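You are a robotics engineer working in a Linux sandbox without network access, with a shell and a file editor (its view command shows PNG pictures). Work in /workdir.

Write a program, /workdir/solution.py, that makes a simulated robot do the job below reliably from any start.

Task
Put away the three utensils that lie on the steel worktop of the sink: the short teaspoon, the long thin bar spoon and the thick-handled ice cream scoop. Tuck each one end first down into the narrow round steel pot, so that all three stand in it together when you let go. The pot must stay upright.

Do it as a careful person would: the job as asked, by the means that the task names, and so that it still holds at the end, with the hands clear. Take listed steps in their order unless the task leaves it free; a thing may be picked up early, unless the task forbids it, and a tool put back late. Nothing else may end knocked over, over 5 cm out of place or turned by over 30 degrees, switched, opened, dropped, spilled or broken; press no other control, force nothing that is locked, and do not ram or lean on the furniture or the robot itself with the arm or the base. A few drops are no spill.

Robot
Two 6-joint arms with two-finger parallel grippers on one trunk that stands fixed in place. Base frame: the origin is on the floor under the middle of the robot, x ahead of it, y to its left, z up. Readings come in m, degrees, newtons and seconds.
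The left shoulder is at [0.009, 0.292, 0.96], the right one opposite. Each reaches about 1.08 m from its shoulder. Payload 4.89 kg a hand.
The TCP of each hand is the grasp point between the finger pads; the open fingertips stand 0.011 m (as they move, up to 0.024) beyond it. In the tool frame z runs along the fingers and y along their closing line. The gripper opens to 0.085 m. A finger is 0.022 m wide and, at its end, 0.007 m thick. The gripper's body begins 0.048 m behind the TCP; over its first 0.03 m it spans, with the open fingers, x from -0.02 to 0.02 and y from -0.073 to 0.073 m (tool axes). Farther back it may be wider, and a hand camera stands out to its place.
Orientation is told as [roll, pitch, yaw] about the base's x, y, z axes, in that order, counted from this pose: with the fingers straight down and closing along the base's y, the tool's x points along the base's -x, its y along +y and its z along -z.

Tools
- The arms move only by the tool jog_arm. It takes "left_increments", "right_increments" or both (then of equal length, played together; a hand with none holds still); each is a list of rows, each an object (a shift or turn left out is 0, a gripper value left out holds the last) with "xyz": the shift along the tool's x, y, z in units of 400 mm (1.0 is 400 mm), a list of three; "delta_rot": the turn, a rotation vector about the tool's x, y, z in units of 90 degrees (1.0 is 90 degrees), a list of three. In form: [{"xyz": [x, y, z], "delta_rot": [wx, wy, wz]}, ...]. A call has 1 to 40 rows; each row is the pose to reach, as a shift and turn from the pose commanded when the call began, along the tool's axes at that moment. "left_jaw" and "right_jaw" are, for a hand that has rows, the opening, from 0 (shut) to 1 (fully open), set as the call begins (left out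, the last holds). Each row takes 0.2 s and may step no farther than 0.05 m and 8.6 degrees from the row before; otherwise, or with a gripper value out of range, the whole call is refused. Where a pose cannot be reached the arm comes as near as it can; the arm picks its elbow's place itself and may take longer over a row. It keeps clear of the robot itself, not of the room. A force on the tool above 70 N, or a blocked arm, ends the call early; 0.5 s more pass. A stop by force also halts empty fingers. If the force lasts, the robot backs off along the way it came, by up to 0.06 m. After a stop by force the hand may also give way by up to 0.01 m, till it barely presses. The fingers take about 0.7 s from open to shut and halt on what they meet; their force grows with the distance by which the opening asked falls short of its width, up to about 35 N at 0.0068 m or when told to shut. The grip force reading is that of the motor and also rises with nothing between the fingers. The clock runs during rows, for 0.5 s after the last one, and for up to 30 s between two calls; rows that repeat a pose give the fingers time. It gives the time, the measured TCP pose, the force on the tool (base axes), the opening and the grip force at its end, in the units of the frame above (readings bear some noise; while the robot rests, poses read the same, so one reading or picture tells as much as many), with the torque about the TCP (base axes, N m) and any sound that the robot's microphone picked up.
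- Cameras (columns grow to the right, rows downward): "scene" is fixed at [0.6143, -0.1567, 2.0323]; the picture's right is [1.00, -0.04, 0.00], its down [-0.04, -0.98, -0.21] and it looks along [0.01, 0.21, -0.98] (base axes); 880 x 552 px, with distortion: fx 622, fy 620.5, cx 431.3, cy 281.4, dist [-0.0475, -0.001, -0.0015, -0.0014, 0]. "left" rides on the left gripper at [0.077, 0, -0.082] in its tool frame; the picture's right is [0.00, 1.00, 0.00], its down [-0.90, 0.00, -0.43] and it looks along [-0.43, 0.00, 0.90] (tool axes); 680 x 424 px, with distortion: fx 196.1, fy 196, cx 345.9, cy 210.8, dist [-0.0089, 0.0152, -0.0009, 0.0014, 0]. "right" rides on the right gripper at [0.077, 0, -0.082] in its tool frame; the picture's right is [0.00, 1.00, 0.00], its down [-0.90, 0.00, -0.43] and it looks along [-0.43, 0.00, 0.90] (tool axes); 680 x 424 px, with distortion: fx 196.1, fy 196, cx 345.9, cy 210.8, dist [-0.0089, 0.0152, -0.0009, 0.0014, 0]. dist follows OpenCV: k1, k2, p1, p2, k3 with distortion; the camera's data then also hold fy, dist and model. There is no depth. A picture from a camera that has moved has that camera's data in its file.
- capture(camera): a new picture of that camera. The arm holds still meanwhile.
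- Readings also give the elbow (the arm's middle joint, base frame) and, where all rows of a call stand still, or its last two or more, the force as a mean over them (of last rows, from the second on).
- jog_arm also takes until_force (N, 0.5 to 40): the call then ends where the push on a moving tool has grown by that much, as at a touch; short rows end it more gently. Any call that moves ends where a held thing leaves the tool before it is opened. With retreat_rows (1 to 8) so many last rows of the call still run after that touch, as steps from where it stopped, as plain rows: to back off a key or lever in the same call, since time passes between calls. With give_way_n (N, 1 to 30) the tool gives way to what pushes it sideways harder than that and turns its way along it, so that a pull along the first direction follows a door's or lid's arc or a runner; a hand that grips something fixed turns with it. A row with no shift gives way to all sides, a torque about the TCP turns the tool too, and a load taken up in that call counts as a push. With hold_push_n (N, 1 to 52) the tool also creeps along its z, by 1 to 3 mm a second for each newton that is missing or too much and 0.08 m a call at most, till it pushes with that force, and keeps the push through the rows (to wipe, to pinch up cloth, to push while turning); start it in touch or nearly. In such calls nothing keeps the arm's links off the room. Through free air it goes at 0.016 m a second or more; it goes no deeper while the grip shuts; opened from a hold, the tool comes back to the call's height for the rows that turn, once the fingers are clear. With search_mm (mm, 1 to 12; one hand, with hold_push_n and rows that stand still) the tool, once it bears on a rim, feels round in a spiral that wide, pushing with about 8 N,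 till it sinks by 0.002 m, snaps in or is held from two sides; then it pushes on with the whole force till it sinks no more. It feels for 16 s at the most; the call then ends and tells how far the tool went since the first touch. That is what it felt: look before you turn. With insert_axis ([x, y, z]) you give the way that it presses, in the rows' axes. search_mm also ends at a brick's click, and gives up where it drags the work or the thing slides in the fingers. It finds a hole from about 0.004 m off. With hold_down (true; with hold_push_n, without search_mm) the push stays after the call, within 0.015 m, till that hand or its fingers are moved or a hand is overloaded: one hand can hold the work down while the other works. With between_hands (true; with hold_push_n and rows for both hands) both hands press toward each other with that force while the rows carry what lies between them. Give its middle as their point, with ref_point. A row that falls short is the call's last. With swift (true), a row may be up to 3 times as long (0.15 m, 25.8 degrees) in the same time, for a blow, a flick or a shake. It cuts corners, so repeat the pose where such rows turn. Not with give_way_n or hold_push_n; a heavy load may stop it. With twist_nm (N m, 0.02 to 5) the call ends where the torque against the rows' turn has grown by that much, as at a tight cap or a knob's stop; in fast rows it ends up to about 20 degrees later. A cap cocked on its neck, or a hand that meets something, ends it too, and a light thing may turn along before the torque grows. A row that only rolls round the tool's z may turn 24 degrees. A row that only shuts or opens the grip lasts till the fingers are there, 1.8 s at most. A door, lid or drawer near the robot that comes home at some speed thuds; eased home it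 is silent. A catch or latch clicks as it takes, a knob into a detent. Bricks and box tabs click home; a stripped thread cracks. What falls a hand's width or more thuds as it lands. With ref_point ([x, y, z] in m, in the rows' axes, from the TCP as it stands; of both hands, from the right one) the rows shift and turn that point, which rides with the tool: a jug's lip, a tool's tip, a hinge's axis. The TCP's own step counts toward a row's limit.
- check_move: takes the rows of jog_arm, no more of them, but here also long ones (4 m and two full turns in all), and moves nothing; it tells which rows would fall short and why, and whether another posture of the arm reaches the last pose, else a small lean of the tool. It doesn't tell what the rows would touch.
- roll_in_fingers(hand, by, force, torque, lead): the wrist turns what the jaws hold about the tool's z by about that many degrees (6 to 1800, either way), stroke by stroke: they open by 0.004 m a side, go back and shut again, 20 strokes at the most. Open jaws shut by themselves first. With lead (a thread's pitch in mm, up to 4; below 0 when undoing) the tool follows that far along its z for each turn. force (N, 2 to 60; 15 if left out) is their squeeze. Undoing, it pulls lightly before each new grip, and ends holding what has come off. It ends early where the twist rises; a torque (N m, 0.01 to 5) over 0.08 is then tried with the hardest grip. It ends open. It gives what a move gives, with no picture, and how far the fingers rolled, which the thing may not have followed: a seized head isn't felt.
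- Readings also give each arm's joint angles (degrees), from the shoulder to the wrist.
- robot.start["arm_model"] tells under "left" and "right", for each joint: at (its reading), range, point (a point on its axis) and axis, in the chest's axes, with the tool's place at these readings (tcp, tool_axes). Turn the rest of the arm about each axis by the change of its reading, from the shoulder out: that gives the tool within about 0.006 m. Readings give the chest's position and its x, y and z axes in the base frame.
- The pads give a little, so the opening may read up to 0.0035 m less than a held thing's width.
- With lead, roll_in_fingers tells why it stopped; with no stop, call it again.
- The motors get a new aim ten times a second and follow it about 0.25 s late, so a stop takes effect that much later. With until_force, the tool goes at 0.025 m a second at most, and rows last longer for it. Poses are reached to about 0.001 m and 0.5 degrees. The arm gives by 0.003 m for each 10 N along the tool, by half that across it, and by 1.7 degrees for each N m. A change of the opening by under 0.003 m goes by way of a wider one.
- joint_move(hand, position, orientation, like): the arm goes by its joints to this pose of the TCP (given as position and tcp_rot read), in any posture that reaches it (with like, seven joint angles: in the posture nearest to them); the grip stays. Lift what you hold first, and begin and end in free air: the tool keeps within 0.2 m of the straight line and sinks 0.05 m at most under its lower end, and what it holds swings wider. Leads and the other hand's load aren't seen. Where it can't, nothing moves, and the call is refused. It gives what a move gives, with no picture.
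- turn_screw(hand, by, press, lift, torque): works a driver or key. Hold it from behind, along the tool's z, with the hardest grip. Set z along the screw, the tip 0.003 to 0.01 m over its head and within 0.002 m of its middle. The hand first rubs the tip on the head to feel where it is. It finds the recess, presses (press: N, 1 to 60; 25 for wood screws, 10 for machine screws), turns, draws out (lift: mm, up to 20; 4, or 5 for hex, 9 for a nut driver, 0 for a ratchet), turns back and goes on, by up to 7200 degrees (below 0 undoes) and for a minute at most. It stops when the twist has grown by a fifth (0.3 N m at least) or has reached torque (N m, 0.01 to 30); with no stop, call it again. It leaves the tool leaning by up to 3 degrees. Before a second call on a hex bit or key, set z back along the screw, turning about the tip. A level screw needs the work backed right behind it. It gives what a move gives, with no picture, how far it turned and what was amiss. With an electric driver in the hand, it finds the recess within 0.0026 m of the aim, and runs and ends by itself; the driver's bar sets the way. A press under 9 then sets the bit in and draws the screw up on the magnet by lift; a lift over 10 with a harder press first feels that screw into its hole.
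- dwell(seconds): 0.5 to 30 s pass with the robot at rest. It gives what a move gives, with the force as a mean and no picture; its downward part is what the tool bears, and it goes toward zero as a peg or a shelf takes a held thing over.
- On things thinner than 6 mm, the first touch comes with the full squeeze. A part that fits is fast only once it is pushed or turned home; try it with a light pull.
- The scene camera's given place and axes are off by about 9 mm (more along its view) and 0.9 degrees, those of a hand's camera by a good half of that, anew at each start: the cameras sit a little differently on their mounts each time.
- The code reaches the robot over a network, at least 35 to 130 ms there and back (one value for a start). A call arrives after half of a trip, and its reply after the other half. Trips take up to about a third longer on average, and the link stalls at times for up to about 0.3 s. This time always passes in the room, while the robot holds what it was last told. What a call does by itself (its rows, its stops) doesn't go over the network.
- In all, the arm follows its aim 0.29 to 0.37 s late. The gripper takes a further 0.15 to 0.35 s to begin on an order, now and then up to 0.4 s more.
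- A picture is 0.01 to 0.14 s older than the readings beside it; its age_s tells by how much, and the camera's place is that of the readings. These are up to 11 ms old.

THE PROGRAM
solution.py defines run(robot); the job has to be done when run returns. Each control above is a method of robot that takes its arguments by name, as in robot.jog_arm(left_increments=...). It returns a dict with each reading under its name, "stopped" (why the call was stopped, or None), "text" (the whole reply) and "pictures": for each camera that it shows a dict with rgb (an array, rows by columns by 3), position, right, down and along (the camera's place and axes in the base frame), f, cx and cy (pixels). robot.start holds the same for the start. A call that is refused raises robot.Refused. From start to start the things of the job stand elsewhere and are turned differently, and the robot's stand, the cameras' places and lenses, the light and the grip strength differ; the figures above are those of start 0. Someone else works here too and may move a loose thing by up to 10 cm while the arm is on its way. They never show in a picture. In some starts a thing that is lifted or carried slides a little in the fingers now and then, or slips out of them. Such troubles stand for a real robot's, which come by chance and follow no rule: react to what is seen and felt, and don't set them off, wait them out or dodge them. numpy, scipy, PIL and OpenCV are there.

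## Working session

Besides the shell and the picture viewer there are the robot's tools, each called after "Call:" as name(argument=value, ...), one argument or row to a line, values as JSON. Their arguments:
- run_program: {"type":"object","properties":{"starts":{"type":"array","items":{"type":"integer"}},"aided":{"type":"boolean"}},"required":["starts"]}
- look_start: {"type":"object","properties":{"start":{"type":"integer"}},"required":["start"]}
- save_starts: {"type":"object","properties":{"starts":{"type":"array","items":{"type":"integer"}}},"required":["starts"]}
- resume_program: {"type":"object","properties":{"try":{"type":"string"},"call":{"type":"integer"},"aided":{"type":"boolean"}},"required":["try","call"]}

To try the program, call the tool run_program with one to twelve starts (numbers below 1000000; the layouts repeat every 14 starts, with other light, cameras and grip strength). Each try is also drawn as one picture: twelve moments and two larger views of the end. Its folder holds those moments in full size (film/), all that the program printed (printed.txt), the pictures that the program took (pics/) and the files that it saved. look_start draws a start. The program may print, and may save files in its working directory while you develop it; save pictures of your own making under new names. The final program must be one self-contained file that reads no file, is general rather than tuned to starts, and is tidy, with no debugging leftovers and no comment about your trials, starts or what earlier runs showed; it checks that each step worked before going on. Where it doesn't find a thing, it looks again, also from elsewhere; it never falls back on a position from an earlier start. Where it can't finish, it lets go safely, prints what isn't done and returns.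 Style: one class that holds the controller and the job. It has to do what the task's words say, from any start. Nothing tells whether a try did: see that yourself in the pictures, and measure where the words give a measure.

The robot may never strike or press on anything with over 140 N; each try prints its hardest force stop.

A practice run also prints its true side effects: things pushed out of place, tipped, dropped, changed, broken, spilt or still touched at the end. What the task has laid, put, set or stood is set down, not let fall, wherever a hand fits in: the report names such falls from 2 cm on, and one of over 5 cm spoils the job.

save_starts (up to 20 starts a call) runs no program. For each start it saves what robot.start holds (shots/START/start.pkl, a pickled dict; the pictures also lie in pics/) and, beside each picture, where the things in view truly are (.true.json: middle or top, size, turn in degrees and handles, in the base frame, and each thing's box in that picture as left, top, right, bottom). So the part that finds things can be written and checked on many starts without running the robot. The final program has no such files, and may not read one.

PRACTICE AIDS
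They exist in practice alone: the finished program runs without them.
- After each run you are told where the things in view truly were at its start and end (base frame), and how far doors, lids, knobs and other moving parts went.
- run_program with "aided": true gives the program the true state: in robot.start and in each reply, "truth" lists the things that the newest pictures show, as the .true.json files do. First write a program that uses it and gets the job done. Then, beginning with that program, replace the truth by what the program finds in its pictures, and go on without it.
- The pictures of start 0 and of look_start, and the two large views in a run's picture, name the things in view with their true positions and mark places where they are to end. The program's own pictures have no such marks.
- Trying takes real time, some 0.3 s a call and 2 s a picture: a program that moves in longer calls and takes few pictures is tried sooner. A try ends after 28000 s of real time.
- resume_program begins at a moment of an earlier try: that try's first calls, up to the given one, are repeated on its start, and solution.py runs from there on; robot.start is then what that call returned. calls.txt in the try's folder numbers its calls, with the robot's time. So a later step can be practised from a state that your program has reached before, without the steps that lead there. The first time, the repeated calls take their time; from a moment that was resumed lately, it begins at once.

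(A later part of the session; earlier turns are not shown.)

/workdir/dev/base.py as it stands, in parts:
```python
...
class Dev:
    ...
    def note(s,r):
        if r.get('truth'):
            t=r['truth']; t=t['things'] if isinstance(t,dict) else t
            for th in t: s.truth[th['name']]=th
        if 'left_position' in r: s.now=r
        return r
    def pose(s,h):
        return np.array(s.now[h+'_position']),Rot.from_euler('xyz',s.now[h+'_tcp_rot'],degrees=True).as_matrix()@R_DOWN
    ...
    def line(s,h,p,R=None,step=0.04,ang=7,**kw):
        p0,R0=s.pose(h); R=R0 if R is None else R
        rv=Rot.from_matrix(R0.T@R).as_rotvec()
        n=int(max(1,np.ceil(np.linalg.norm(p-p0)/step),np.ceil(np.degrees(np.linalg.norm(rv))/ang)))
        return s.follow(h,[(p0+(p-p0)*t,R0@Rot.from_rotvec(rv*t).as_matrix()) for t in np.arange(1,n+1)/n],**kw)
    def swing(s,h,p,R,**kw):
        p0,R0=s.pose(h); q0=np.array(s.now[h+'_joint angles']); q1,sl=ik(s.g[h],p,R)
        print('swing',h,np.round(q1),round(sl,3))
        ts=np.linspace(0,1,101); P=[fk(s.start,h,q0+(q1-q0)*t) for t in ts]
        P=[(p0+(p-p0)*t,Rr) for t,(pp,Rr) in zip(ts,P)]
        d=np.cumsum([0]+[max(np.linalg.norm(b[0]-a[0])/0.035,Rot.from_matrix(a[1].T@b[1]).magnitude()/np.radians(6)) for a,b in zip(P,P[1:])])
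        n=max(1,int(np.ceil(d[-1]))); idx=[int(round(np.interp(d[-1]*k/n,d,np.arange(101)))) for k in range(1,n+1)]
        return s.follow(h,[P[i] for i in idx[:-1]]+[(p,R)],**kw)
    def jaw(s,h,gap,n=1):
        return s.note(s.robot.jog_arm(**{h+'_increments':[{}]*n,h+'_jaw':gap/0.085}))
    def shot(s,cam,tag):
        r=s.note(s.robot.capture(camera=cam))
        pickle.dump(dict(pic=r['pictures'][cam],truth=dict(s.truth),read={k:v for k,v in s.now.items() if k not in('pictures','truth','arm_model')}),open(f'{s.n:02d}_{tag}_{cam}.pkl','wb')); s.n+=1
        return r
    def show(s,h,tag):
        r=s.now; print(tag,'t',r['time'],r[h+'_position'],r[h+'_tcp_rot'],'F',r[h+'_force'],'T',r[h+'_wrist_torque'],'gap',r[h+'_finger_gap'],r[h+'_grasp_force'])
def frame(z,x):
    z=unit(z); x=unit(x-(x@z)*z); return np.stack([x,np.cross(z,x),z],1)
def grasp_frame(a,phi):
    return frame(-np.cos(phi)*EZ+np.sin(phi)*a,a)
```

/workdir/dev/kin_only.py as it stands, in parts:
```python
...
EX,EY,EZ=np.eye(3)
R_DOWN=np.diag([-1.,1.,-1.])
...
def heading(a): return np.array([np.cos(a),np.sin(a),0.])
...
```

View /workdir/m0.png

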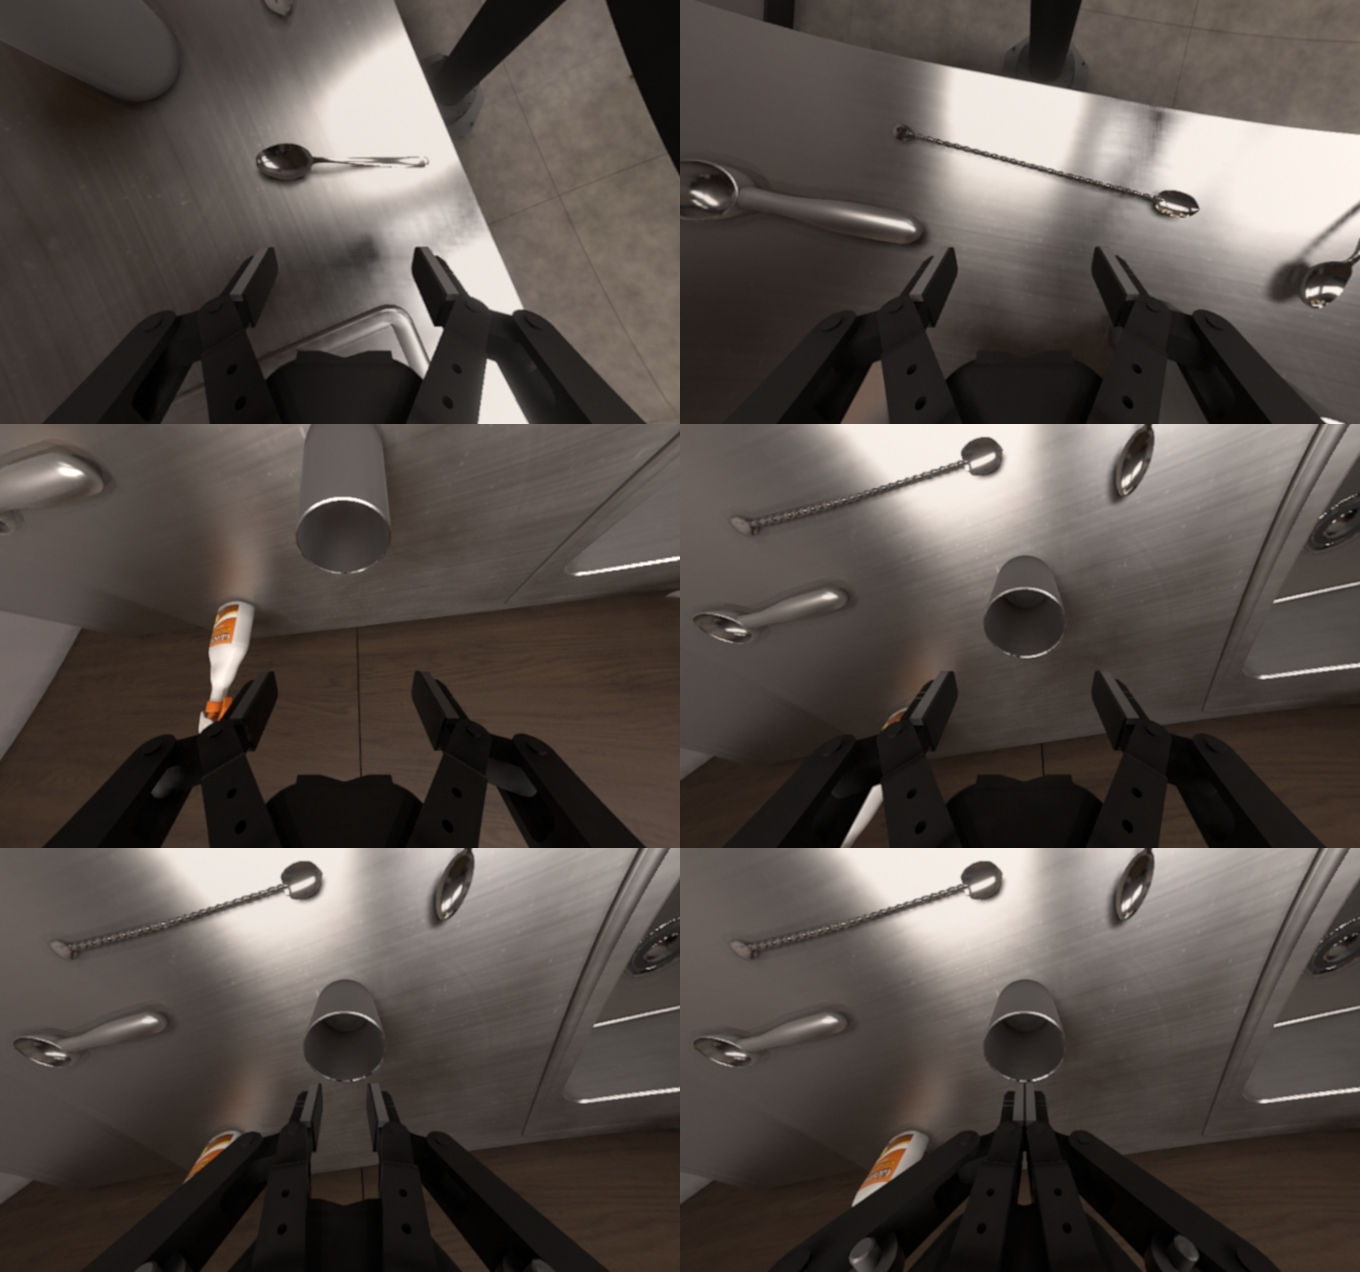

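```bash
cd /workdir; cat > dev/e2.py <<'E'
def run(robot):
    d=Dev(robot)
    T=dict(d.truth)
    PARK={'left':np.array([0.42,0.5,1.25]),'right':np.array([0.42,-0.5,1.25])}
    d.swing('right',PARK['right'],R_DOWN)
    h='left'
    d.swing(h,np.array([0.75,0.30,1.05]),R_DOWN)
    d.line(h,np.array([0.82,0.32,0.96]))
    for gap in (0.085,0.045,0.02,0.003):
        d.jaw(h,gap); d.line(h,np.array([0.82,0.32,0.945]))
        t=time.time()
        r=d.line(h,np.array([0.82,0.32,0.915]),step=0.002,until_force=3); d.show(h,f'touch {gap}')
        d.line(h,np.array([0.82,0.32,0.95]))
    print(r['text'])
    d.line(h,np.array([0.82,0.32,1.1]))
    for name,s,gap in (('teaspoon',-0.056,0.025),('bar spoon',0.04,0.025),('ice cream scoop',0.03,0.045)):
        th=T[name]; c=np.array(th['centre']); a=heading(np.radians(th['yaw']))
        d.jaw(h,0.085)
        n=np.cross(EZ,a)
        if n[0]<0: n=-n
        R=grasp_frame(-n,np.radians(-15))
        p=np.array([c[0],c[1],0.965])+n*0.06
        if name=='teaspoon': R=grasp_frame(n,np.radians(20)); p=np.array([c[0],c[1],0.955])-n*0.05
        if name!='ice cream scoop':
            d.swing(h,p+0.12*EZ,R); d.line(h,p); d.shot(h,'top'+name.split()[0]); d.line(h,p+0.12*EZ)
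        sg=-1 if name!='bar spoon' else 1
        R=grasp_frame(a*sg,0)
        g=np.array([c[0],c[1],0.9355])+a*s
        d.swing(h,g+0.12*EZ,R,jaw=gap); d.line(h,g+0.04*EZ); d.shot(h,'hover'); d.line(h,g,step=0.01); d.shot(h,'at')
        r=d.note(robot.dwell(seconds=3)); d.show(h,'empty')
        d.jaw(h,0); d.show(h,'closed'); d.shot(h,'closed')
        d.line(h,g+0.15*EZ,step=0.02); r=d.note(robot.dwell(seconds=3)); d.show(h,'lifted'); d.shot(h,'lifted'); print(d.truth[name])
        mid=np.array([0.56,-0.02,1.15])
        R2=grasp_frame(-EX,0)
        ax=R2@R.T@a
        d.swing(h,mid+ax*s,R2)
        Ro=frame(np.cos(np.radians(25.5))*EY-np.sin(np.radians(25.5))*EZ,-EZ)
        po=mid+np.array([0,-0.19,-0.035])-Ro@np.array([0.077,0,-0.082])
        d.swing('right',po-0.1*EY,Ro); d.line('right',po); d.show('right','obs'); d.shot('right','side'+name.split()[0]); print(d.truth[name])
        d.line('right',po-0.2*EY)
        d.swing(h,g+0.15*EZ,R); d.line(h,g+0.01*EZ); d.line(h,g,step=0.004); d.jaw(h,gap); d.line(h,g+0.15*EZ)
E
cat dev/kin_only.py dev/base.py dev/e2.py > solution.py
```

```text
(no output)
```

Call:
run_program(
  starts=[5],
  aided=true,
)

```text
start 5: the program ran to its end; ended at 156 s after 94 calls; force stops 0; side effects: none; picture: runs/003_start5/film.png
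truly, at the start (base frame, m): ice cream scoop middle [0.731, -0.155, 0.923], turned -91.0 degrees; steel spoon pot middle [0.792, 0.165, 0.96], turned 55.0 degrees; teaspoon middle [0.669, 0.309, 0.917], turned -23.0 degrees; bar spoon middle [0.657, 0.039, 0.914], turned 86.0 degrees
truly, at the end (base frame, m): ice cream scoop middle [0.714, -0.158, 0.923], turned -61.0 degrees; steel spoon pot middle [0.792, 0.165, 0.96], turned 55.0 degrees; teaspoon middle [0.664, 0.295, 0.917], turned -23.0 degrees; bar spoon middle [0.658, 0.038, 0.914], turned 86.0 degrees; top sink unit drawer middle [0.825, -0.03, 0.787], slid to 0.0 (shut 0.0, open 0.475); spray bottle middle [1.0, -0.162, 1.045], turned -70.0 degrees; spray bottle trigger middle [0.988, -0.127, 1.135], turned to -0.0 degrees (shut 0.0, open 20.0); second sink unit drawer middle [0.825, -0.03, 0.641], slid to 0.0 (shut 0.0, open 0.475)
truly, parts that move: top sink unit drawer slides from 0 (shut) to 475 (open) mm: 0 at the start, 0 to 0 on the way, 0 at the end; second sink unit drawer slides from 0 (shut) to 475 (open) mm: 0 at the start, 0 to 0 on the way, 0 at the end; spray bottle trigger turns from 0 (shut) to 20 (open) degrees: -0 at the start, -0 to -0 on the way, -0 at the end
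.  101.   73.   30. -123.] 0.294
obs t 67.6 [0.5596, -0.1021, 1.1507] [-0.3, -64.3, 90.5] F [-0.6, 0.6, -0.6] T [-0.01, -0.01, -0.01] gap 0.0849 0.1
{'name': 'teaspoon', 'centre': [0.669, 0.307, 0.917], 'size': [0.14, 0.029, 0.014], 'yaw': -23.0, 'tilt': 5, 'foot_top_z': [0.909, 0.925], 'handles': [[0.651, 0.315, 0.917]]}
swing left [ -5.   8.   0.  90.  98.  90. -28.] 0.237
swing left [ 22.  29.  -0.  67. 110.  95.  17.] 0.134
swing left [ 18.  26.  -0.  70.  96.  90. -76.] 0.149
empty t 95.4 [0.6601, 0.0797, 0.9358] [-0.2, 0.1, -94.1] F [0.6, 0.5, 0.1] T [-0.02, 0.0, 0.01] gap 0.0248 0.1
closed t 96.8 [0.6601, 0.0797, 0.9358] [-0.2, 0.1, -94.1] F [0.3, 0.2, 0.3] T [0.04, 0.03, -0.01] gap 0.0039 39.4
lifted t 102.7 [0.6595, 0.0797, 1.0842] [-0.2, 0.2, -94.1] F [-0.1, 0.2, 0.2] T [0.0, 0.01, -0.01] gap 0.0039 39.1
{'name': 'bar spoon', 'centre': [0.656, 0.039, 1.062], 'size': [0.29, 0.024, 0.007], 'yaw': 86.0, 'tilt': 0, 'foot_top_z': [1.059, 1.066], 'handles': [[0.653, -0.004, 1.062]]}
swing left [32. 18. -0. 68. 86. 90. 32.] 0.139
swing right [ -16.    2.   -0.  101.   73.   30. -123.] 0.294
obs t 109.2 [0.5612, -0.1035, 1.1499] [0.7, -64.6, 89.5] F [0.1, 0.5, 0.3] T [0.0, 0.02, 0.03] gap 0.0849 0.0
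{'name': 'bar spoon', 'centre': [0.56, -0.021, 1.128], 'size': [0.29, 0.024, 0.007], 'yaw': 180.0, 'tilt': 0, 'foot_top_z': [1.124, 1.132], 'handles': [[0.603, -0.021, 1.128]]}
swing left [ 18.  26.  -0.  66.  92.  90. -76.] 0.133
swing left [ 34.  67.  -0.   0.  67.  90. -57.] -0.045
empty t 131.9 [0.7289, -0.185, 0.9354] [0.8, -0.5, -91.7] F [-0.3, -0.3, -0.5] T [-0.01, 0.01, 0.0] gap 0.0453 0.1
closed t 133.9 [0.7289, -0.185, 0.9355] [0.8, -0.5, -91.7] F [0.3, 0.3, 0.1] T [-0.04, -0.02, -0.01] gap 0.0183 42.6
lifted t 138.4 [0.7292, -0.185, 0.9372] [0.9, -0.6, -91.7] F [0.0, 0.1, -0.8] T [-0.04, -0.01, -0.02] gap 0.0183 42.9
{'name': 'ice cream scoop', 'centre': [0.73, -0.155, 0.924], 'size': [0.19, 0.048, 0.026], 'yaw': -92.0, 'tilt': 1, 'foot_top_z': [0.911, 0.938], 'handles': [[0.732, -0.113, 0.924]]}
swing left [28. 26. -0. 57. 83. 90. 28.] 0.097
swing right [ -16.    2.   -0.  101.   73.   30. -123.] 0.294
obs t 144.9 [0.5602, -0.1021, 1.1498] [-0.3, -64.3, 90.2] F [0.1, -0.1, 0.4] T [-0.01, -0.01, -0.01] gap 0.0849 0.1
{'name': 'ice cream scoop', 'centre': [0.56, -0.02, 1.137], 'size': [0.19, 0.048, 0.026], 'yaw': 0.0, 'tilt': 0, 'foot_top_z': [1.124, 1.151], 'handles': [[0.517, -0.019, 1.137]]}
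swing left [ 34.  65.  -0.   0.  65.  90. -57.] -0.057
```

```bash
cd /workdir; head -62 runs/003_start5/printed.txt | grep -v -e '^left_' -e '^right_' -e '^chest' | cut -c1-260
python3 -c "
import cv2,numpy as np,pickle,glob
fs=sorted(glob.glob('runs/003_start5/*.pkl')); print([f.split('/')[-1] for f in fs])
L=lambda i:pickle.load(open(fs[i],'rb'))['pic']['rgb'][...,::-1]
side=[i for i,f in enumerate(fs) if 'side' in f]
ims=[cv2.resize(L(i)[130:270,150:540],None,fx=2.5,fy=2.5,interpolation=cv2.INTER_CUBIC) for i in side]
cv2.imwrite('m0.png',np.vstack(ims))
ims=[L(i)[:300,190:500] for i,f in enumerate(fs) if 'side' not in f and 'top' not in f]
cv2.imwrite('m1.png',np.vstack([np.hstack(ims[k:k+4]) for k in (0,4,8)]))
"
```

```text
swing right [-34. -17.  -0.  89.  71.  90. -34.] 0.232
swing left [-1. 28.  0. 69. 96. 90. -1.] 0.142
STOP stopped in row 15 (left hand): the force on the tool changed by as much as was asked; the commanded pose now lies on the row's line, as far along as the tool got
touch 0.085 t 13.3 [0.8204, 0.3204, 0.9206] [0.0, 0.0, 0.0] F [0.1, 0.1, 0.8] T [0.04, -0.01, -0.01] gap 0.0849 0.3
STOP stopped in row 10 (left hand): the force on the tool changed by as much as was asked; the commanded pose now lies on the row's line, as far along as the tool got
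touch 0.045 t 18.9 [0.8201, 0.3202, 0.9318] [0.0, 0.0, 0.0] F [-0.8, 0.6, 0.5] T [0.01, -0.01, -0.01] gap 0.0455 0.1
STOP stopped in row 9 (left hand): the force on the tool changed by as much as was asked; the commanded pose now lies on the row's line, as far along as the tool got
touch 0.02 t 24.2 [0.8208, 0.3203, 0.9341] [0.0, 0.0, 0.0] F [0.3, 0.5, 0.0] T [0.03, -0.02, 0.02] gap 0.02 0.1
STOP stopped in row 8 (left hand): the force on the tool changed by as much as was asked; the commanded pose now lies on the row's line, as far along as the tool got
touch 0.003 t 29.4 [0.8207, 0.3201, 0.9341] [0.0, -0.1, 0.0] F [0.5, 0.6, 0.3] T [0.0, 0.03, -0.01] gap 0.003 0.0
time: 29.4
left joints allow a turn about the tool's z of: [170.0, -170.0]
stopped in row 8 (left hand): the force on the tool changed by as much as was asked; the commanded pose now lies on the row's line, as far along as the tool got
swing left [  10.   14.   -0.   87.  106.  109. -104.] 0.225
swing left [ -5.   9.   0.  93. 102.  90. -28.] 0.256
empty t 52.4 [0.6181, 0.3307, 0.9361] [0.2, -0.1, -23.3] F [-0.2, 0.0, -0.6] T [-0.02, 0.0, -0.04] gap 0.0253 0.1
closed t 53.7 [0.6182, 0.3309, 0.9369] [0.2, -0.1, -23.3] F [0.1, -0.3, 2.5] T [-0.02, -0.02, 0.04] gap 0.0 33.0
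STOP stopped in row 3 (left hand): the held thing left the tool; the commanded pose is now the measured one
lifted t 58.4 [0.6182, 0.3307, 0.946] [0.2, -0.1, -23.3] F [-1.1, -0.5, -1.0] T [0.0, 0.01, 0.05] gap 0.0 33.8
{'name': 'teaspoon', 'centre': [0.669, 0.307, 0.917], 'size': [0.14, 0.029, 0.014], 'yaw': -23.0, 'tilt': 5, 'foot_top_z': [0.909, 0.925], 'handles': [[0.651, 0.315, 0.917]]}
swing left [32. 16. -0. 70. 86. 90. 32.] 0.148
swing right [ -16.    2.   -0.  101.   73.   30. -123.] 0.294
obs t 67.6 [0.5596, -0.1021, 1.1507] [-0.3, -64.3, 90.5] F [-0.6, 0.6, -0.6] T [-0.01, -0.01, -0.01] gap 0.0849 0.1
{'name': 'teaspoon', 'centre': [0.669, 0.307, 0.917], 'size': [0.14, 0.029, 0.014], 'yaw': -23.0, 'tilt': 5, 'foot_top_z': [0.909, 0.925], 'handles': [[0.651, 0.315, 0.917]]}
swing left [ -5.   8.   0.  90.  98.  90. -28.] 0.237
swing left [ 22.  29.  -0.  67. 110.  95.  17.] 0.134
swing left [ 18.  26.  -0.  70.  96.  90. -76.] 0.149
empty t 95.4 [0.6601, 0.0797, 0.9358] [-0.2, 0.1, -94.1] F [0.6, 0.5, 0.1] T [-0.02, 0.0, 0.01] gap 0.0248 0.1
closed t 96.8 [0.6601, 0.0797, 0.9358] [-0.2, 0.1, -94.1] F [0.3, 0.2, 0.3] T [0.04, 0.03, -0.01] gap 0.0039 39.4
lifted t 102.7 [0.6595, 0.0797, 1.0842] [-0.2, 0.2, -94.1] F [-0.1, 0.2, 0.2] T [0.0, 0.01, -0.01] gap 0.0039 39.1
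{'name': 'bar spoon', 'centre': [0.656, 0.039, 1.062], 'size': [0.29, 0.024, 0.007], 'yaw': 86.0, 'tilt': 0, 'foot_top_z': [1.059, 1.066], 'handles': [[0.653, -0.004, 1.062]]}
swing left [32. 18. -0. 68. 86. 90. 32.] 0.139
swing right [ -16.    2.   -0.  101.   73.   30. -123.] 0.294
obs t 109.2 [0.5612, -0.1035, 1.1499] [0.7, -64.6, 89.5] F [0.1, 0.5, 0.3] T [0.0, 0.02, 0.03] gap 0.0849 0.0
{'name': 'bar spoon', 'centre': [0.56, -0.021, 1.128], 'size': [0.29, 0.024, 0.007], 'yaw': 180.0, 'tilt': 0, 'foot_top_z': [1.124, 1.132], 'handles': [[0.603, -0.021, 1.128]]}
swing left [ 18.  26.  -0.  66.  92.  90. -76.] 0.133
swing left [ 34.  67.  -0.   0.  67.  90. -57.] -0.045
empty t 131.9 [0.7289, -0.185, 0.9354] [0.8, -0.5, -91.7] F [-0.3, -0.3, -0.5] T [-0.01, 0.01, 0.0] gap 0.0453 0.1
closed t 133.9 [0.7289, -0.185, 0.9355] [0.8, -0.5, -91.7] F [0.3, 0.3, 0.1] T [-0.04, -0.02, -0.01] gap 0.0183 42.6
lifted t 138.4 [0.7292, -0.185, 0.9372] [0.9, -0.6, -91.7] F [0.0, 0.1, -0.8] T [-0.04, -0.01, -0.02] gap 0.0183 42.9
{'name': 'ice cream scoop', 'centre': [0.73, -0.155, 0.924], 'size': [0.19, 0.048, 0.026], 'yaw': -92.0, 'tilt': 1, 'foot_top_z': [0.911, 0.938], 'handles': [[0.732, -0.113, 0.924]]}
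swing left [28. 26. -0. 57. 83. 90. 28.] 0.097
swing right [ -16.    2.   -0.  101.   73.   30. -123.] 0.294
obs t 144.9 [0.5602, -0.1021, 1.1498] [-0.3, -64.3, 90.2] F [0.1, -0.1, 0.4] T [-0.01, -0.01, -0.01] gap 0.0849 0.1
['00_topteaspoon_left.pkl', '01_hover_left.pkl', '02_at_left.pkl', '03_closed_left.pkl', '04_lifted_left.pkl', '05_sideteaspoon_right.pkl', '06_topbar_left.pkl', '07_hover_left.pkl', '08_at_left.pkl', '09_closed_left.pkl', '10_lifted_left.pkl', '11_sidebar_right.pkl', '12_hover_left.pkl', '13_at_left.pkl', '14_closed_left.pkl', '15_lifted_left.pkl', '16_sideice_right.pkl']
```

View /workdir/m0.png

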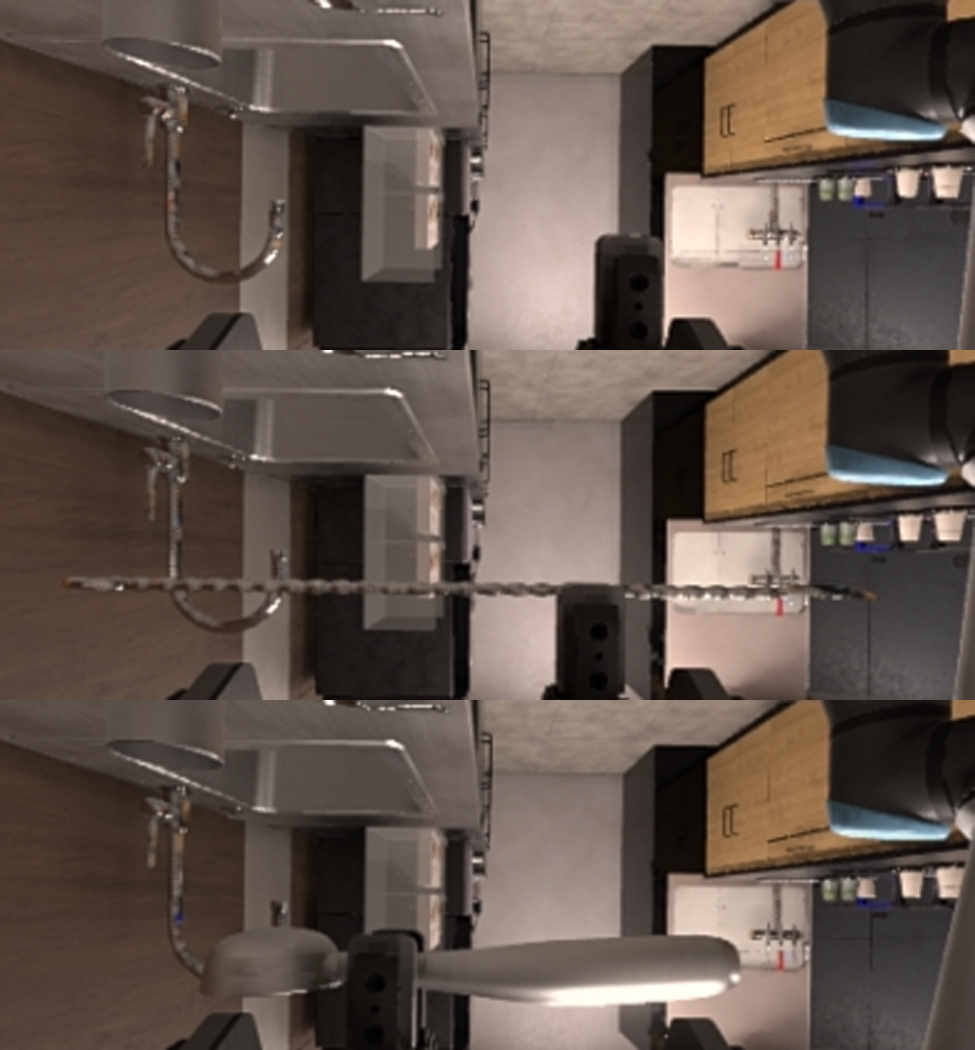

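View /workdir/m1.png

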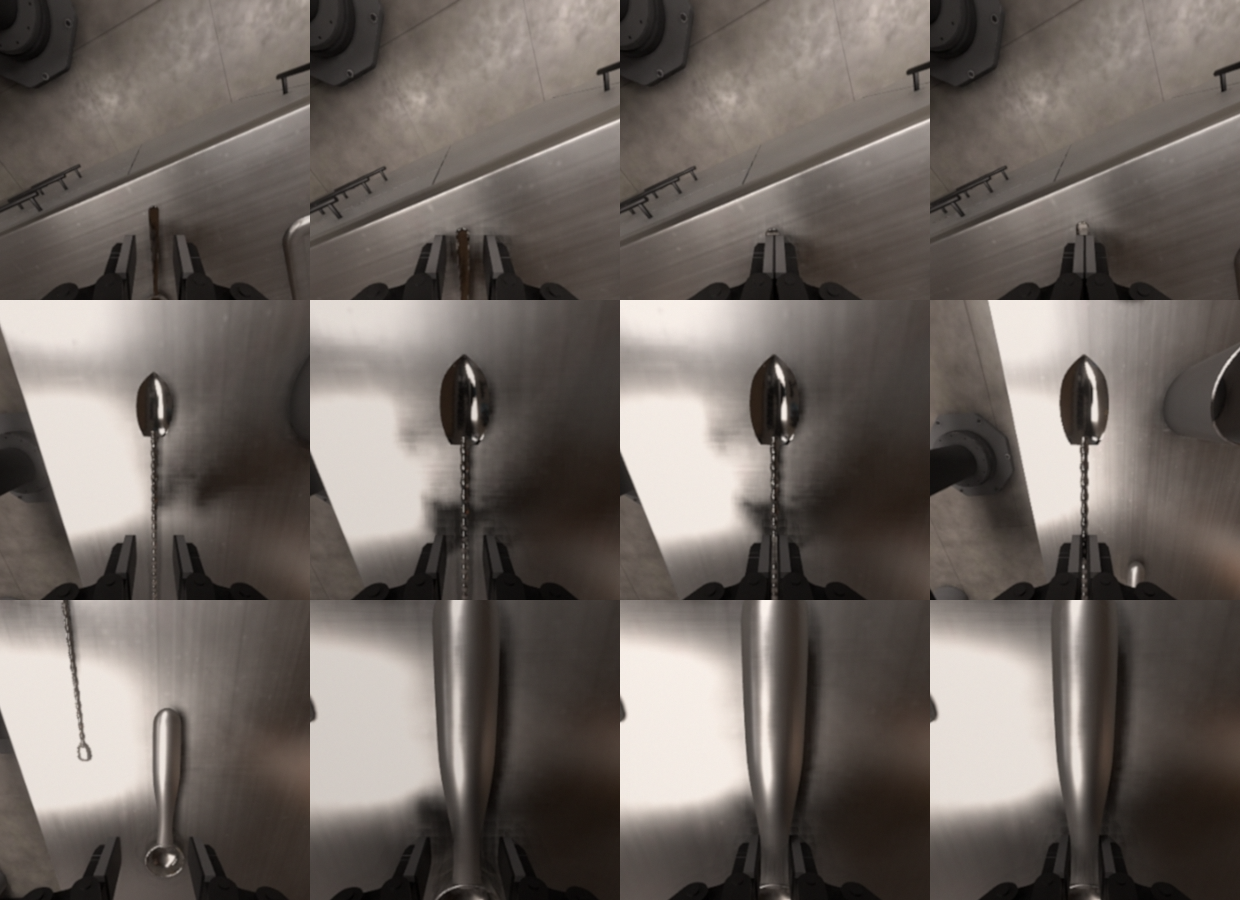

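```bash
cd /workdir; cat > dev/e3.py <<'E'
def run(robot):
    d=Dev(robot)
    T=dict(d.truth)
    h='left'
    name='teaspoon'
    for s,gap,phi in ((-0.056,0.02,0),(0.047,0.042,0),(-0.058,0.02,20)):
        th=d.truth[name]; c=np.array(th['centre']); a=heading(np.radians(th['yaw']))
        R=grasp_frame(a*(1 if s<0 else -1),np.radians(phi))
        if phi==0 and s<0: R=grasp_frame(-a,0)
        g=np.array([c[0],c[1],0.91])+a*s-0.024*R[:,2]-0.011*R[:,0]*0+EZ*0.011*np.sin(np.radians(phi))
        d.swing(h,g+0.1*EZ,R,jaw=gap); d.line(h,g+0.006*EZ,step=0.02)
        d.line(h,g-0.008*EZ,step=0.002,until_force=3); d.show(h,'touch'); print(g)
        g=d.pose(h)[0]
        if gap>0.03: g=g+0.002*EZ; d.line(h,g)
        d.jaw(h,0); d.show(h,'closed'); d.shot(h,'closed')
        d.line(h,g+0.15*EZ,step=0.02); d.show(h,'lifted'); d.shot(h,'lifted'); print(d.truth[name])
        mid=np.array([0.56,-0.02,1.15])
        R2=grasp_frame(-EX,np.radians(-phi)*0)
        ax=R2@R.T@a
        d.swing(h,mid+ax*s,R2)
        Ro=frame(np.cos(np.radians(25.5))*EY-np.sin(np.radians(25.5))*EZ,-EZ)
        po=mid+np.array([0,-0.165,-0.035])-Ro@np.array([0.077,0,-0.082])
        d.swing('right',po-0.1*EY,Ro); d.line('right',po); d.show('right','obs'); d.shot('right','side'+name.split()[0]); print(d.truth[name])
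        d.line('right',po-0.2*EY)
        d.swing(h,g+0.15*EZ,R); d.line(h,g+0.01*EZ); d.line(h,g+0.001*EZ,step=0.004); d.jaw(h,gap); d.line(h,g+0.15*EZ); d.shot(h,'after')
E
cat dev/kin_only.py dev/base.py dev/e3.py > solution.py
```

```text
(no output)
```

Call:
run_program(
  starts=[5],
  aided=true,
)

```text
start 5: the program ran to its end; ended at 91 s after 55 calls; force stops 0; side effects: spoon on the floor; picture: runs/004_start5/film.png
truly, at the start (base frame, m): ice cream scoop middle [0.731, -0.155, 0.923], turned -91.0 degrees; steel spoon pot middle [0.792, 0.165, 0.96], turned 55.0 degrees; teaspoon middle [0.669, 0.309, 0.917], turned -23.0 degrees; bar spoon middle [0.657, 0.039, 0.914], turned 86.0 degrees
truly, at the end (base frame, m): ice cream scoop middle [0.731, -0.155, 0.923], turned -91.0 degrees; steel spoon pot middle [0.792, 0.165, 0.96], turned 55.0 degrees; bar spoon middle [0.657, 0.039, 0.914], turned 86.0 degrees
truly, parts that move: top sink unit drawer slides from 0 (shut) to 475 (open) mm: 0 at the start, 0 to 0 on the way, 0 at the end; spray bottle trigger turns from 0 (shut) to 20 (open) degrees: -0 at the start, -0 to -0 on the way, -0 at the end; second sink unit drawer slides from 0 (shut) to 475 (open) mm: 0 at the start, 0 to 0 on the way, 0 at the end
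swing left [ -5.   8.   0.  90.  98.  90. -28.] 0.238
swing left [ -0.  23.   0.  78. 101.  90. -23.] 0.182
STOP stopped in row 7 (left hand): the force on the tool changed by as much as was asked; the commanded pose now lies on the row's line, as far along as the tool got
touch t 34.7 [0.7117, 0.2888, 0.9321] [0.0, 0.3, -23.0] F [-0.2, 0.2, 0.0] T [-0.02, -0.02, -0.05] gap 0.0425 0.1
[0.71126373 0.28863564 0.934     ]
closed t 37.2 [0.7116, 0.2887, 0.9343] [0.0, 0.3, -23.0] F [0.1, -0.9, -0.2] T [-0.01, 0.01, 0.01] gap 0.0282 42.5
lifted t 39.5 [0.7102, 0.2883, 1.0836] [0.0, 0.3, -23.0] F [0.6, 0.0, 0.0] T [-0.04, -0.01, 0.01] gap 0.0282 43.1
{'name': 'teaspoon', 'centre': [0.667, 0.307, 1.067], 'size': [0.14, 0.029, 0.014], 'yaw': -23.0, 'tilt': 5, 'foot_top_z': [1.058, 1.075], 'handles': [[0.649, 0.314, 1.066]]}
swing left [28. 28. -0. 53. 82. 90. 28.] 0.087
swing right [ -13.    1.   -0.  102.   78.   28. -118.] 0.301
obs t 44.8 [0.5591, -0.0761, 1.1505] [0.3, -64.1, 89.9] F [-0.6, 1.2, 0.3] T [-0.03, 0.02, -0.01] gap 0.0849 0.1
{'name': 'teaspoon', 'centre': [0.559, -0.02, 1.132], 'size': [0.14, 0.029, 0.014], 'yaw': 0.0, 'tilt': 5, 'foot_top_z': [1.123, 1.14], 'handles': [[0.54, -0.02, 1.131]]}
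swing left [ -0.  22.   0.  72.  94.  90. -23.] 0.155
swing left [-10.  -0.   0. 113. 130.  79. 149.] 0.365
STOP stopped in row 5 (left hand): the force on the tool changed by as much as was asked; the commanded pose now lies on the row's line, as far along as the tool got
touch t 65.2 [0.607, 0.3332, 0.9364] [0.0, 20.0, 156.8] F [-0.3, 0.1, 1.1] T [-0.03, -0.03, 0.01] gap 0.02 0.0
[0.60705477 0.33286972 0.93631484]
closed t 66.6 [0.6068, 0.3333, 0.9362] [0.0, 20.0, 156.8] F [-0.7, -0.1, 2.3] T [0.04, 0.06, -0.02] gap 0.0002 33.2
lifted t 68.9 [0.6071, 0.3338, 1.0871] [0.0, 20.0, 156.8] F [-0.1, -0.5, -0.3] T [-0.01, 0.0, 0.02] gap 0.0002 33.3
{'name': 'teaspoon', 'centre': [0.519, 0.438, 0.008], 'size': [0.14, 0.029, 0.014], 'yaw': 21.0, 'tilt': 176, 'foot_top_z': [-0.003, 0.019], 'handles': [[0.501, 0.431, 0.009]]}
swing left [28. 30. -0. 48. 78. 90. 28.] 0.07
swing right [ -13.    1.   -0.  102.   78.   28. -118.] 0.301
obs t 77.6 [0.5608, -0.0783, 1.1485] [0.4, -64.2, 89.6] F [-1.5, -0.1, 0.5] T [0.03, -0.01, 0.0] gap 0.0849 0.0
{'name': 'teaspoon', 'centre': [0.519, 0.438, 0.008], 'size': [0.14, 0.029, 0.014], 'yaw': 21.0, 'tilt': 176, 'foot_top_z': [-0.003, 0.019], 'handles': [[0.501, 0.431, 0.009]]}
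swing left [-10.  -3.   0. 107. 122.  79. 149.] 0.333
```

```bash
cd /workdir; R=$(ls -d runs/* | tail -1); cat $R/printed.txt | cut -c1-200 | head -12
python3 -c "
import cv2,numpy as np,pickle,glob
fs=sorted(glob.glob('$R/*.pkl')); print([f.split('/')[-1] for f in fs])
L=lambda i:pickle.load(open(fs[i],'rb'))['pic']['rgb'][...,::-1]
side=[i for i,f in enumerate(fs) if 'side' in f]
ims=[cv2.resize(L(i)[160:260,230:460],None,fx=4,fy=4,interpolation=cv2.INTER_CUBIC) for i in side]
ims2=[cv2.resize(L(i)[:300,250:440],(253,400)) for i,f in enumerate(fs) if 'lifted' in f]
cv2.imwrite('m0.png',np.hstack([np.vstack(ims),np.vstack(ims2)]))
"
```

```text
swing left [ -5.   9.   0.  96. 105.  90. -28.] 0.269
STOP stopped in row 6 (left hand): the force on the tool changed by as much as was asked; the commanded pose now lies on the row's line, as far along as the tool got
touch t 6.7 [0.6169, 0.3299, 0.9342] [0.2, 0.0, -23.1] F [-0.5, -0.1, 1.0] T [0.0, -0.01, 0.02] gap 0.0201 0.1
[0.61745173 0.33088094 0.934     ]
closed t 8.1 [0.6172, 0.3302, 0.9351] [0.3, 0.1, -23.1] F [-0.8, -1.0, 3.1] T [-0.03, 0.04, -0.02] gap 0.0088 42.6
lifted t 10.5 [0.6167, 0.33, 1.0832] [-0.1, 0.2, -23.1] F [0.0, 0.5, 0.0] T [0.01, 0.04, -0.02] gap 0.0088 43.0
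{'name': 'teaspoon', 'centre': [0.668, 0.308, 1.069], 'size': [0.14, 0.029, 0.014], 'yaw': -24.0, 'tilt': 5, 'foot_top_z': [1.056, 1.081], 'handles': [[0.65, 0.316, 1.067]]}
swing left [32. 16. -0. 70. 86. 90. 32.] 0.148
swing right [ -13.    1.   -0.  102.   78.   28. -118.] 0.301
obs t 19.7 [0.5593, -0.0784, 1.1479] [-0.1, -64.3, 90.0] F [-0.2, 0.6, 0.6] T [0.0, -0.01, 0.01] gap 0.0849 0.0
{'name': 'teaspoon', 'centre': [0.561, -0.019, 1.135], 'size': [0.14, 0.029, 0.014], 'yaw': -1.0, 'tilt': 5, 'foot_top_z': [1.123, 1.148], 'handles': [[0.541, -0.019, 1.134]]}
swing left [ -5.   8.   0.  90.  98.  90. -28.] 0.238
['00_closed_left.pkl', '01_lifted_left.pkl', '02_sideteaspoon_right.pkl', '03_after_left.pkl', '04_closed_left.pkl', '05_lifted_left.pkl', '06_sideteaspoon_right.pkl', '07_after_left.pkl', '08_closed_left.pkl', '09_lifted_left.pkl', '10_sideteaspoon_right.pkl', '11_after_left.pkl']
```

View /workdir/m0.png

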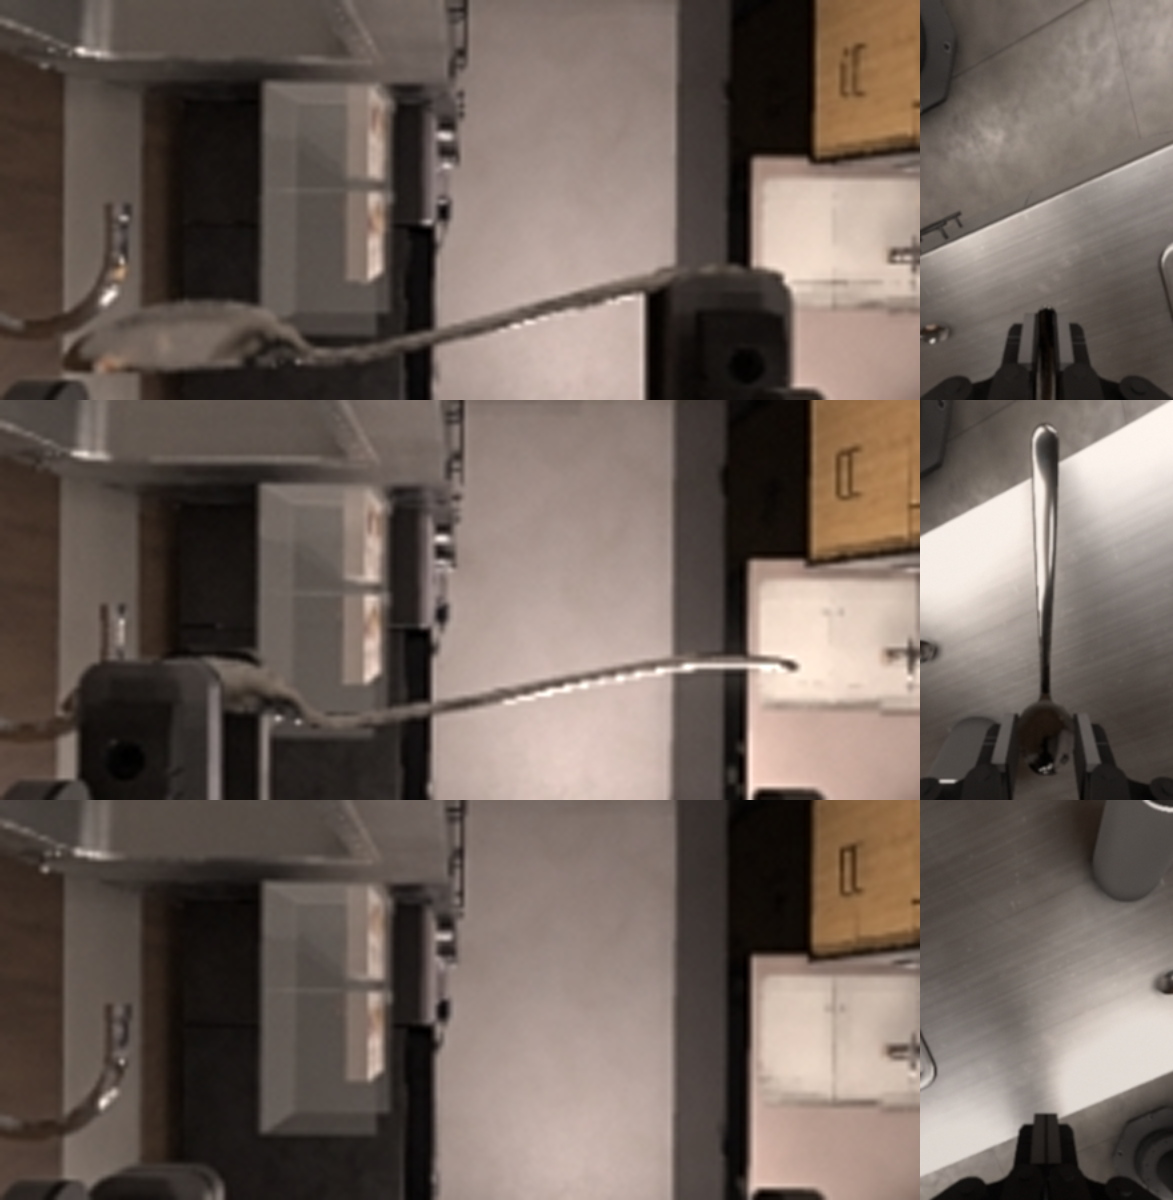

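```bash
cd /workdir; R=runs/004_start5; python3 -c "
import cv2,numpy as np,pickle,glob
fs=sorted(glob.glob('$R/*.pkl'))
for f in fs:
    d=pickle.load(open(f,'rb')); t=d['truth']['teaspoon']; print(f[-24:],d['read']['time'],t['centre'],t['yaw'],t['tilt'])
L=lambda i:pickle.load(open(fs[i],'rb'))['pic']['rgb'][...,::-1]
cv2.imwrite('m0.png',np.hstack([L(7)[:,100:580],L(8)[:,100:580]]))
"; ls $R/film
```

```text
tart5/00_closed_left.pkl 8.1 [0.668, 0.308, 0.921] -24.0 5
tart5/01_lifted_left.pkl 10.5 [0.668, 0.308, 1.069] -24.0 5
2_sideteaspoon_right.pkl 19.7 [0.561, -0.019, 1.135] -1.0 5
start5/03_after_left.pkl 29.6 [0.668, 0.307, 0.917] -23.0 5
tart5/04_closed_left.pkl 37.2 [0.668, 0.307, 0.917] -23.0 5
tart5/05_lifted_left.pkl 39.5 [0.667, 0.307, 1.067] -23.0 5
6_sideteaspoon_right.pkl 44.8 [0.559, -0.02, 1.132] 0.0 5
start5/07_after_left.pkl 54.9 [0.668, 0.307, 0.917] -23.0 5
tart5/08_closed_left.pkl 66.6 [0.511, 0.313, 0.185] -139.0 36
tart5/09_lifted_left.pkl 68.9 [0.519, 0.438, 0.008] 21.0 176
0_sideteaspoon_right.pkl 77.6 [0.519, 0.438, 0.008] 21.0 176
start5/11_after_left.pkl 90.9 [0.519, 0.438, 0.008] 21.0 176
00_0s.png
01_7s.png
02_20s.png
03_26s.png
04_31s.png
05_42s.png
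06_50s.png
07_62s.png
08_69s.png
09_75s.png
10_91s.png
11_91s.png
```

View /workdir/runs/004_start5/film.png

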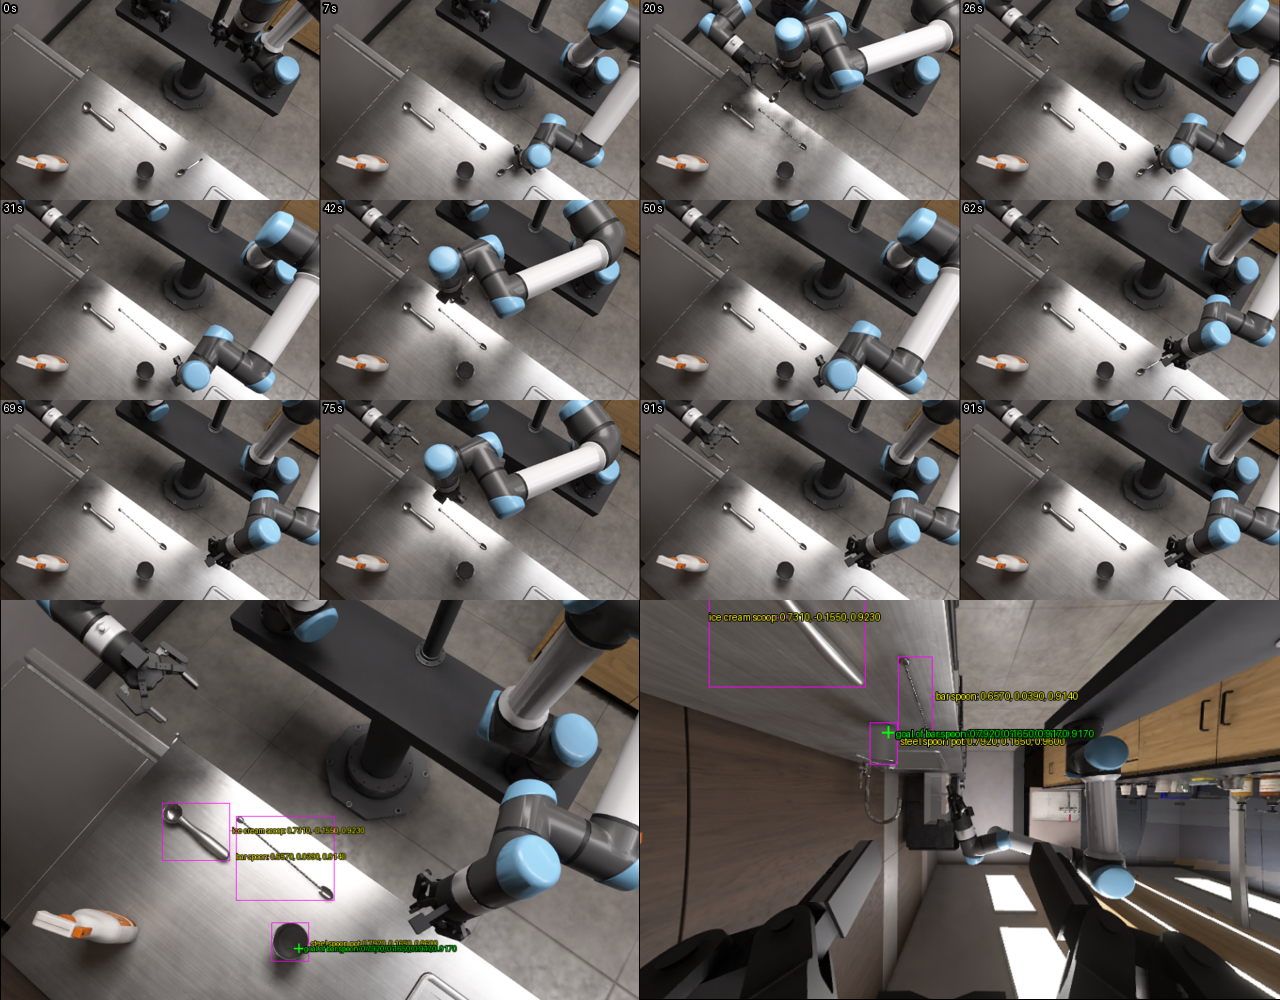

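```bash
cd /workdir; cat > dev/vis0.py <<'E'
import numpy as np, cv2, pickle, json
def project(c,P):
    d=np.asarray(P)-c['position']
    z=np.maximum(d@c['along'],1e-3); x=d@c['right']/z; y=d@c['down']/z
    k1,k2,p1,p2,k3=c['dist']; r2=x*x+y*y; k=1+r2*(k1+r2*(k2+r2*k3))
    return np.stack([c['cx']+c['f']*(x*k+2*p1*x*y+p2*(r2+2*x*x)),c['cy']+c['fy']*(y*k+p1*(r2+2*y*y)+2*p2*x*y)],-1)
def crop(c,centre,yaw,L,W,res,z):
    a=np.array([np.cos(yaw),np.sin(yaw),0]); n=np.array([-a[1],a[0],0])
    s,t=np.meshgrid(np.arange(-L,L,res),-np.arange(-W,W,res))
    P=np.array([centre[0],centre[1],z])+s[...,None]*a+t[...,None]*n
    uv=project(c,P).astype(np.float32)
    return cv2.remap(c['rgb'],uv[...,0],uv[...,1],cv2.INTER_CUBIC)[...,::-1]
def load(s):
    d=pickle.load(open(f'/workdir/shots/{s}/start.pkl','rb'))
    t={th['name']:th for th in json.load(open(f'/workdir/shots/{s}/pics/000_scene.true.json'))['things']}
    return d,t
if __name__=='__main__':
    rows=[]
    for s in (0,1,2,3,4,6,7,8,9,10,13,15,17,19):
        d,t=load(s); c=d['pictures']['scene']
        rows.append(np.hstack([crop(c,t[n]['centre'],np.radians(t[n]['yaw']),L,0.05 if False else 0.045,0.001*1,z)[:90] for n,L,z in (('teaspoon',.11,.917),('bar spoon',.18,.914),('ice cream scoop',.13,.925),('steel spoon pot',.08,1.01))]))
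    cv2.imwrite('m0.png',np.vstack(rows))
E
python3 dev/vis0.py
```

```text
(no output)
```

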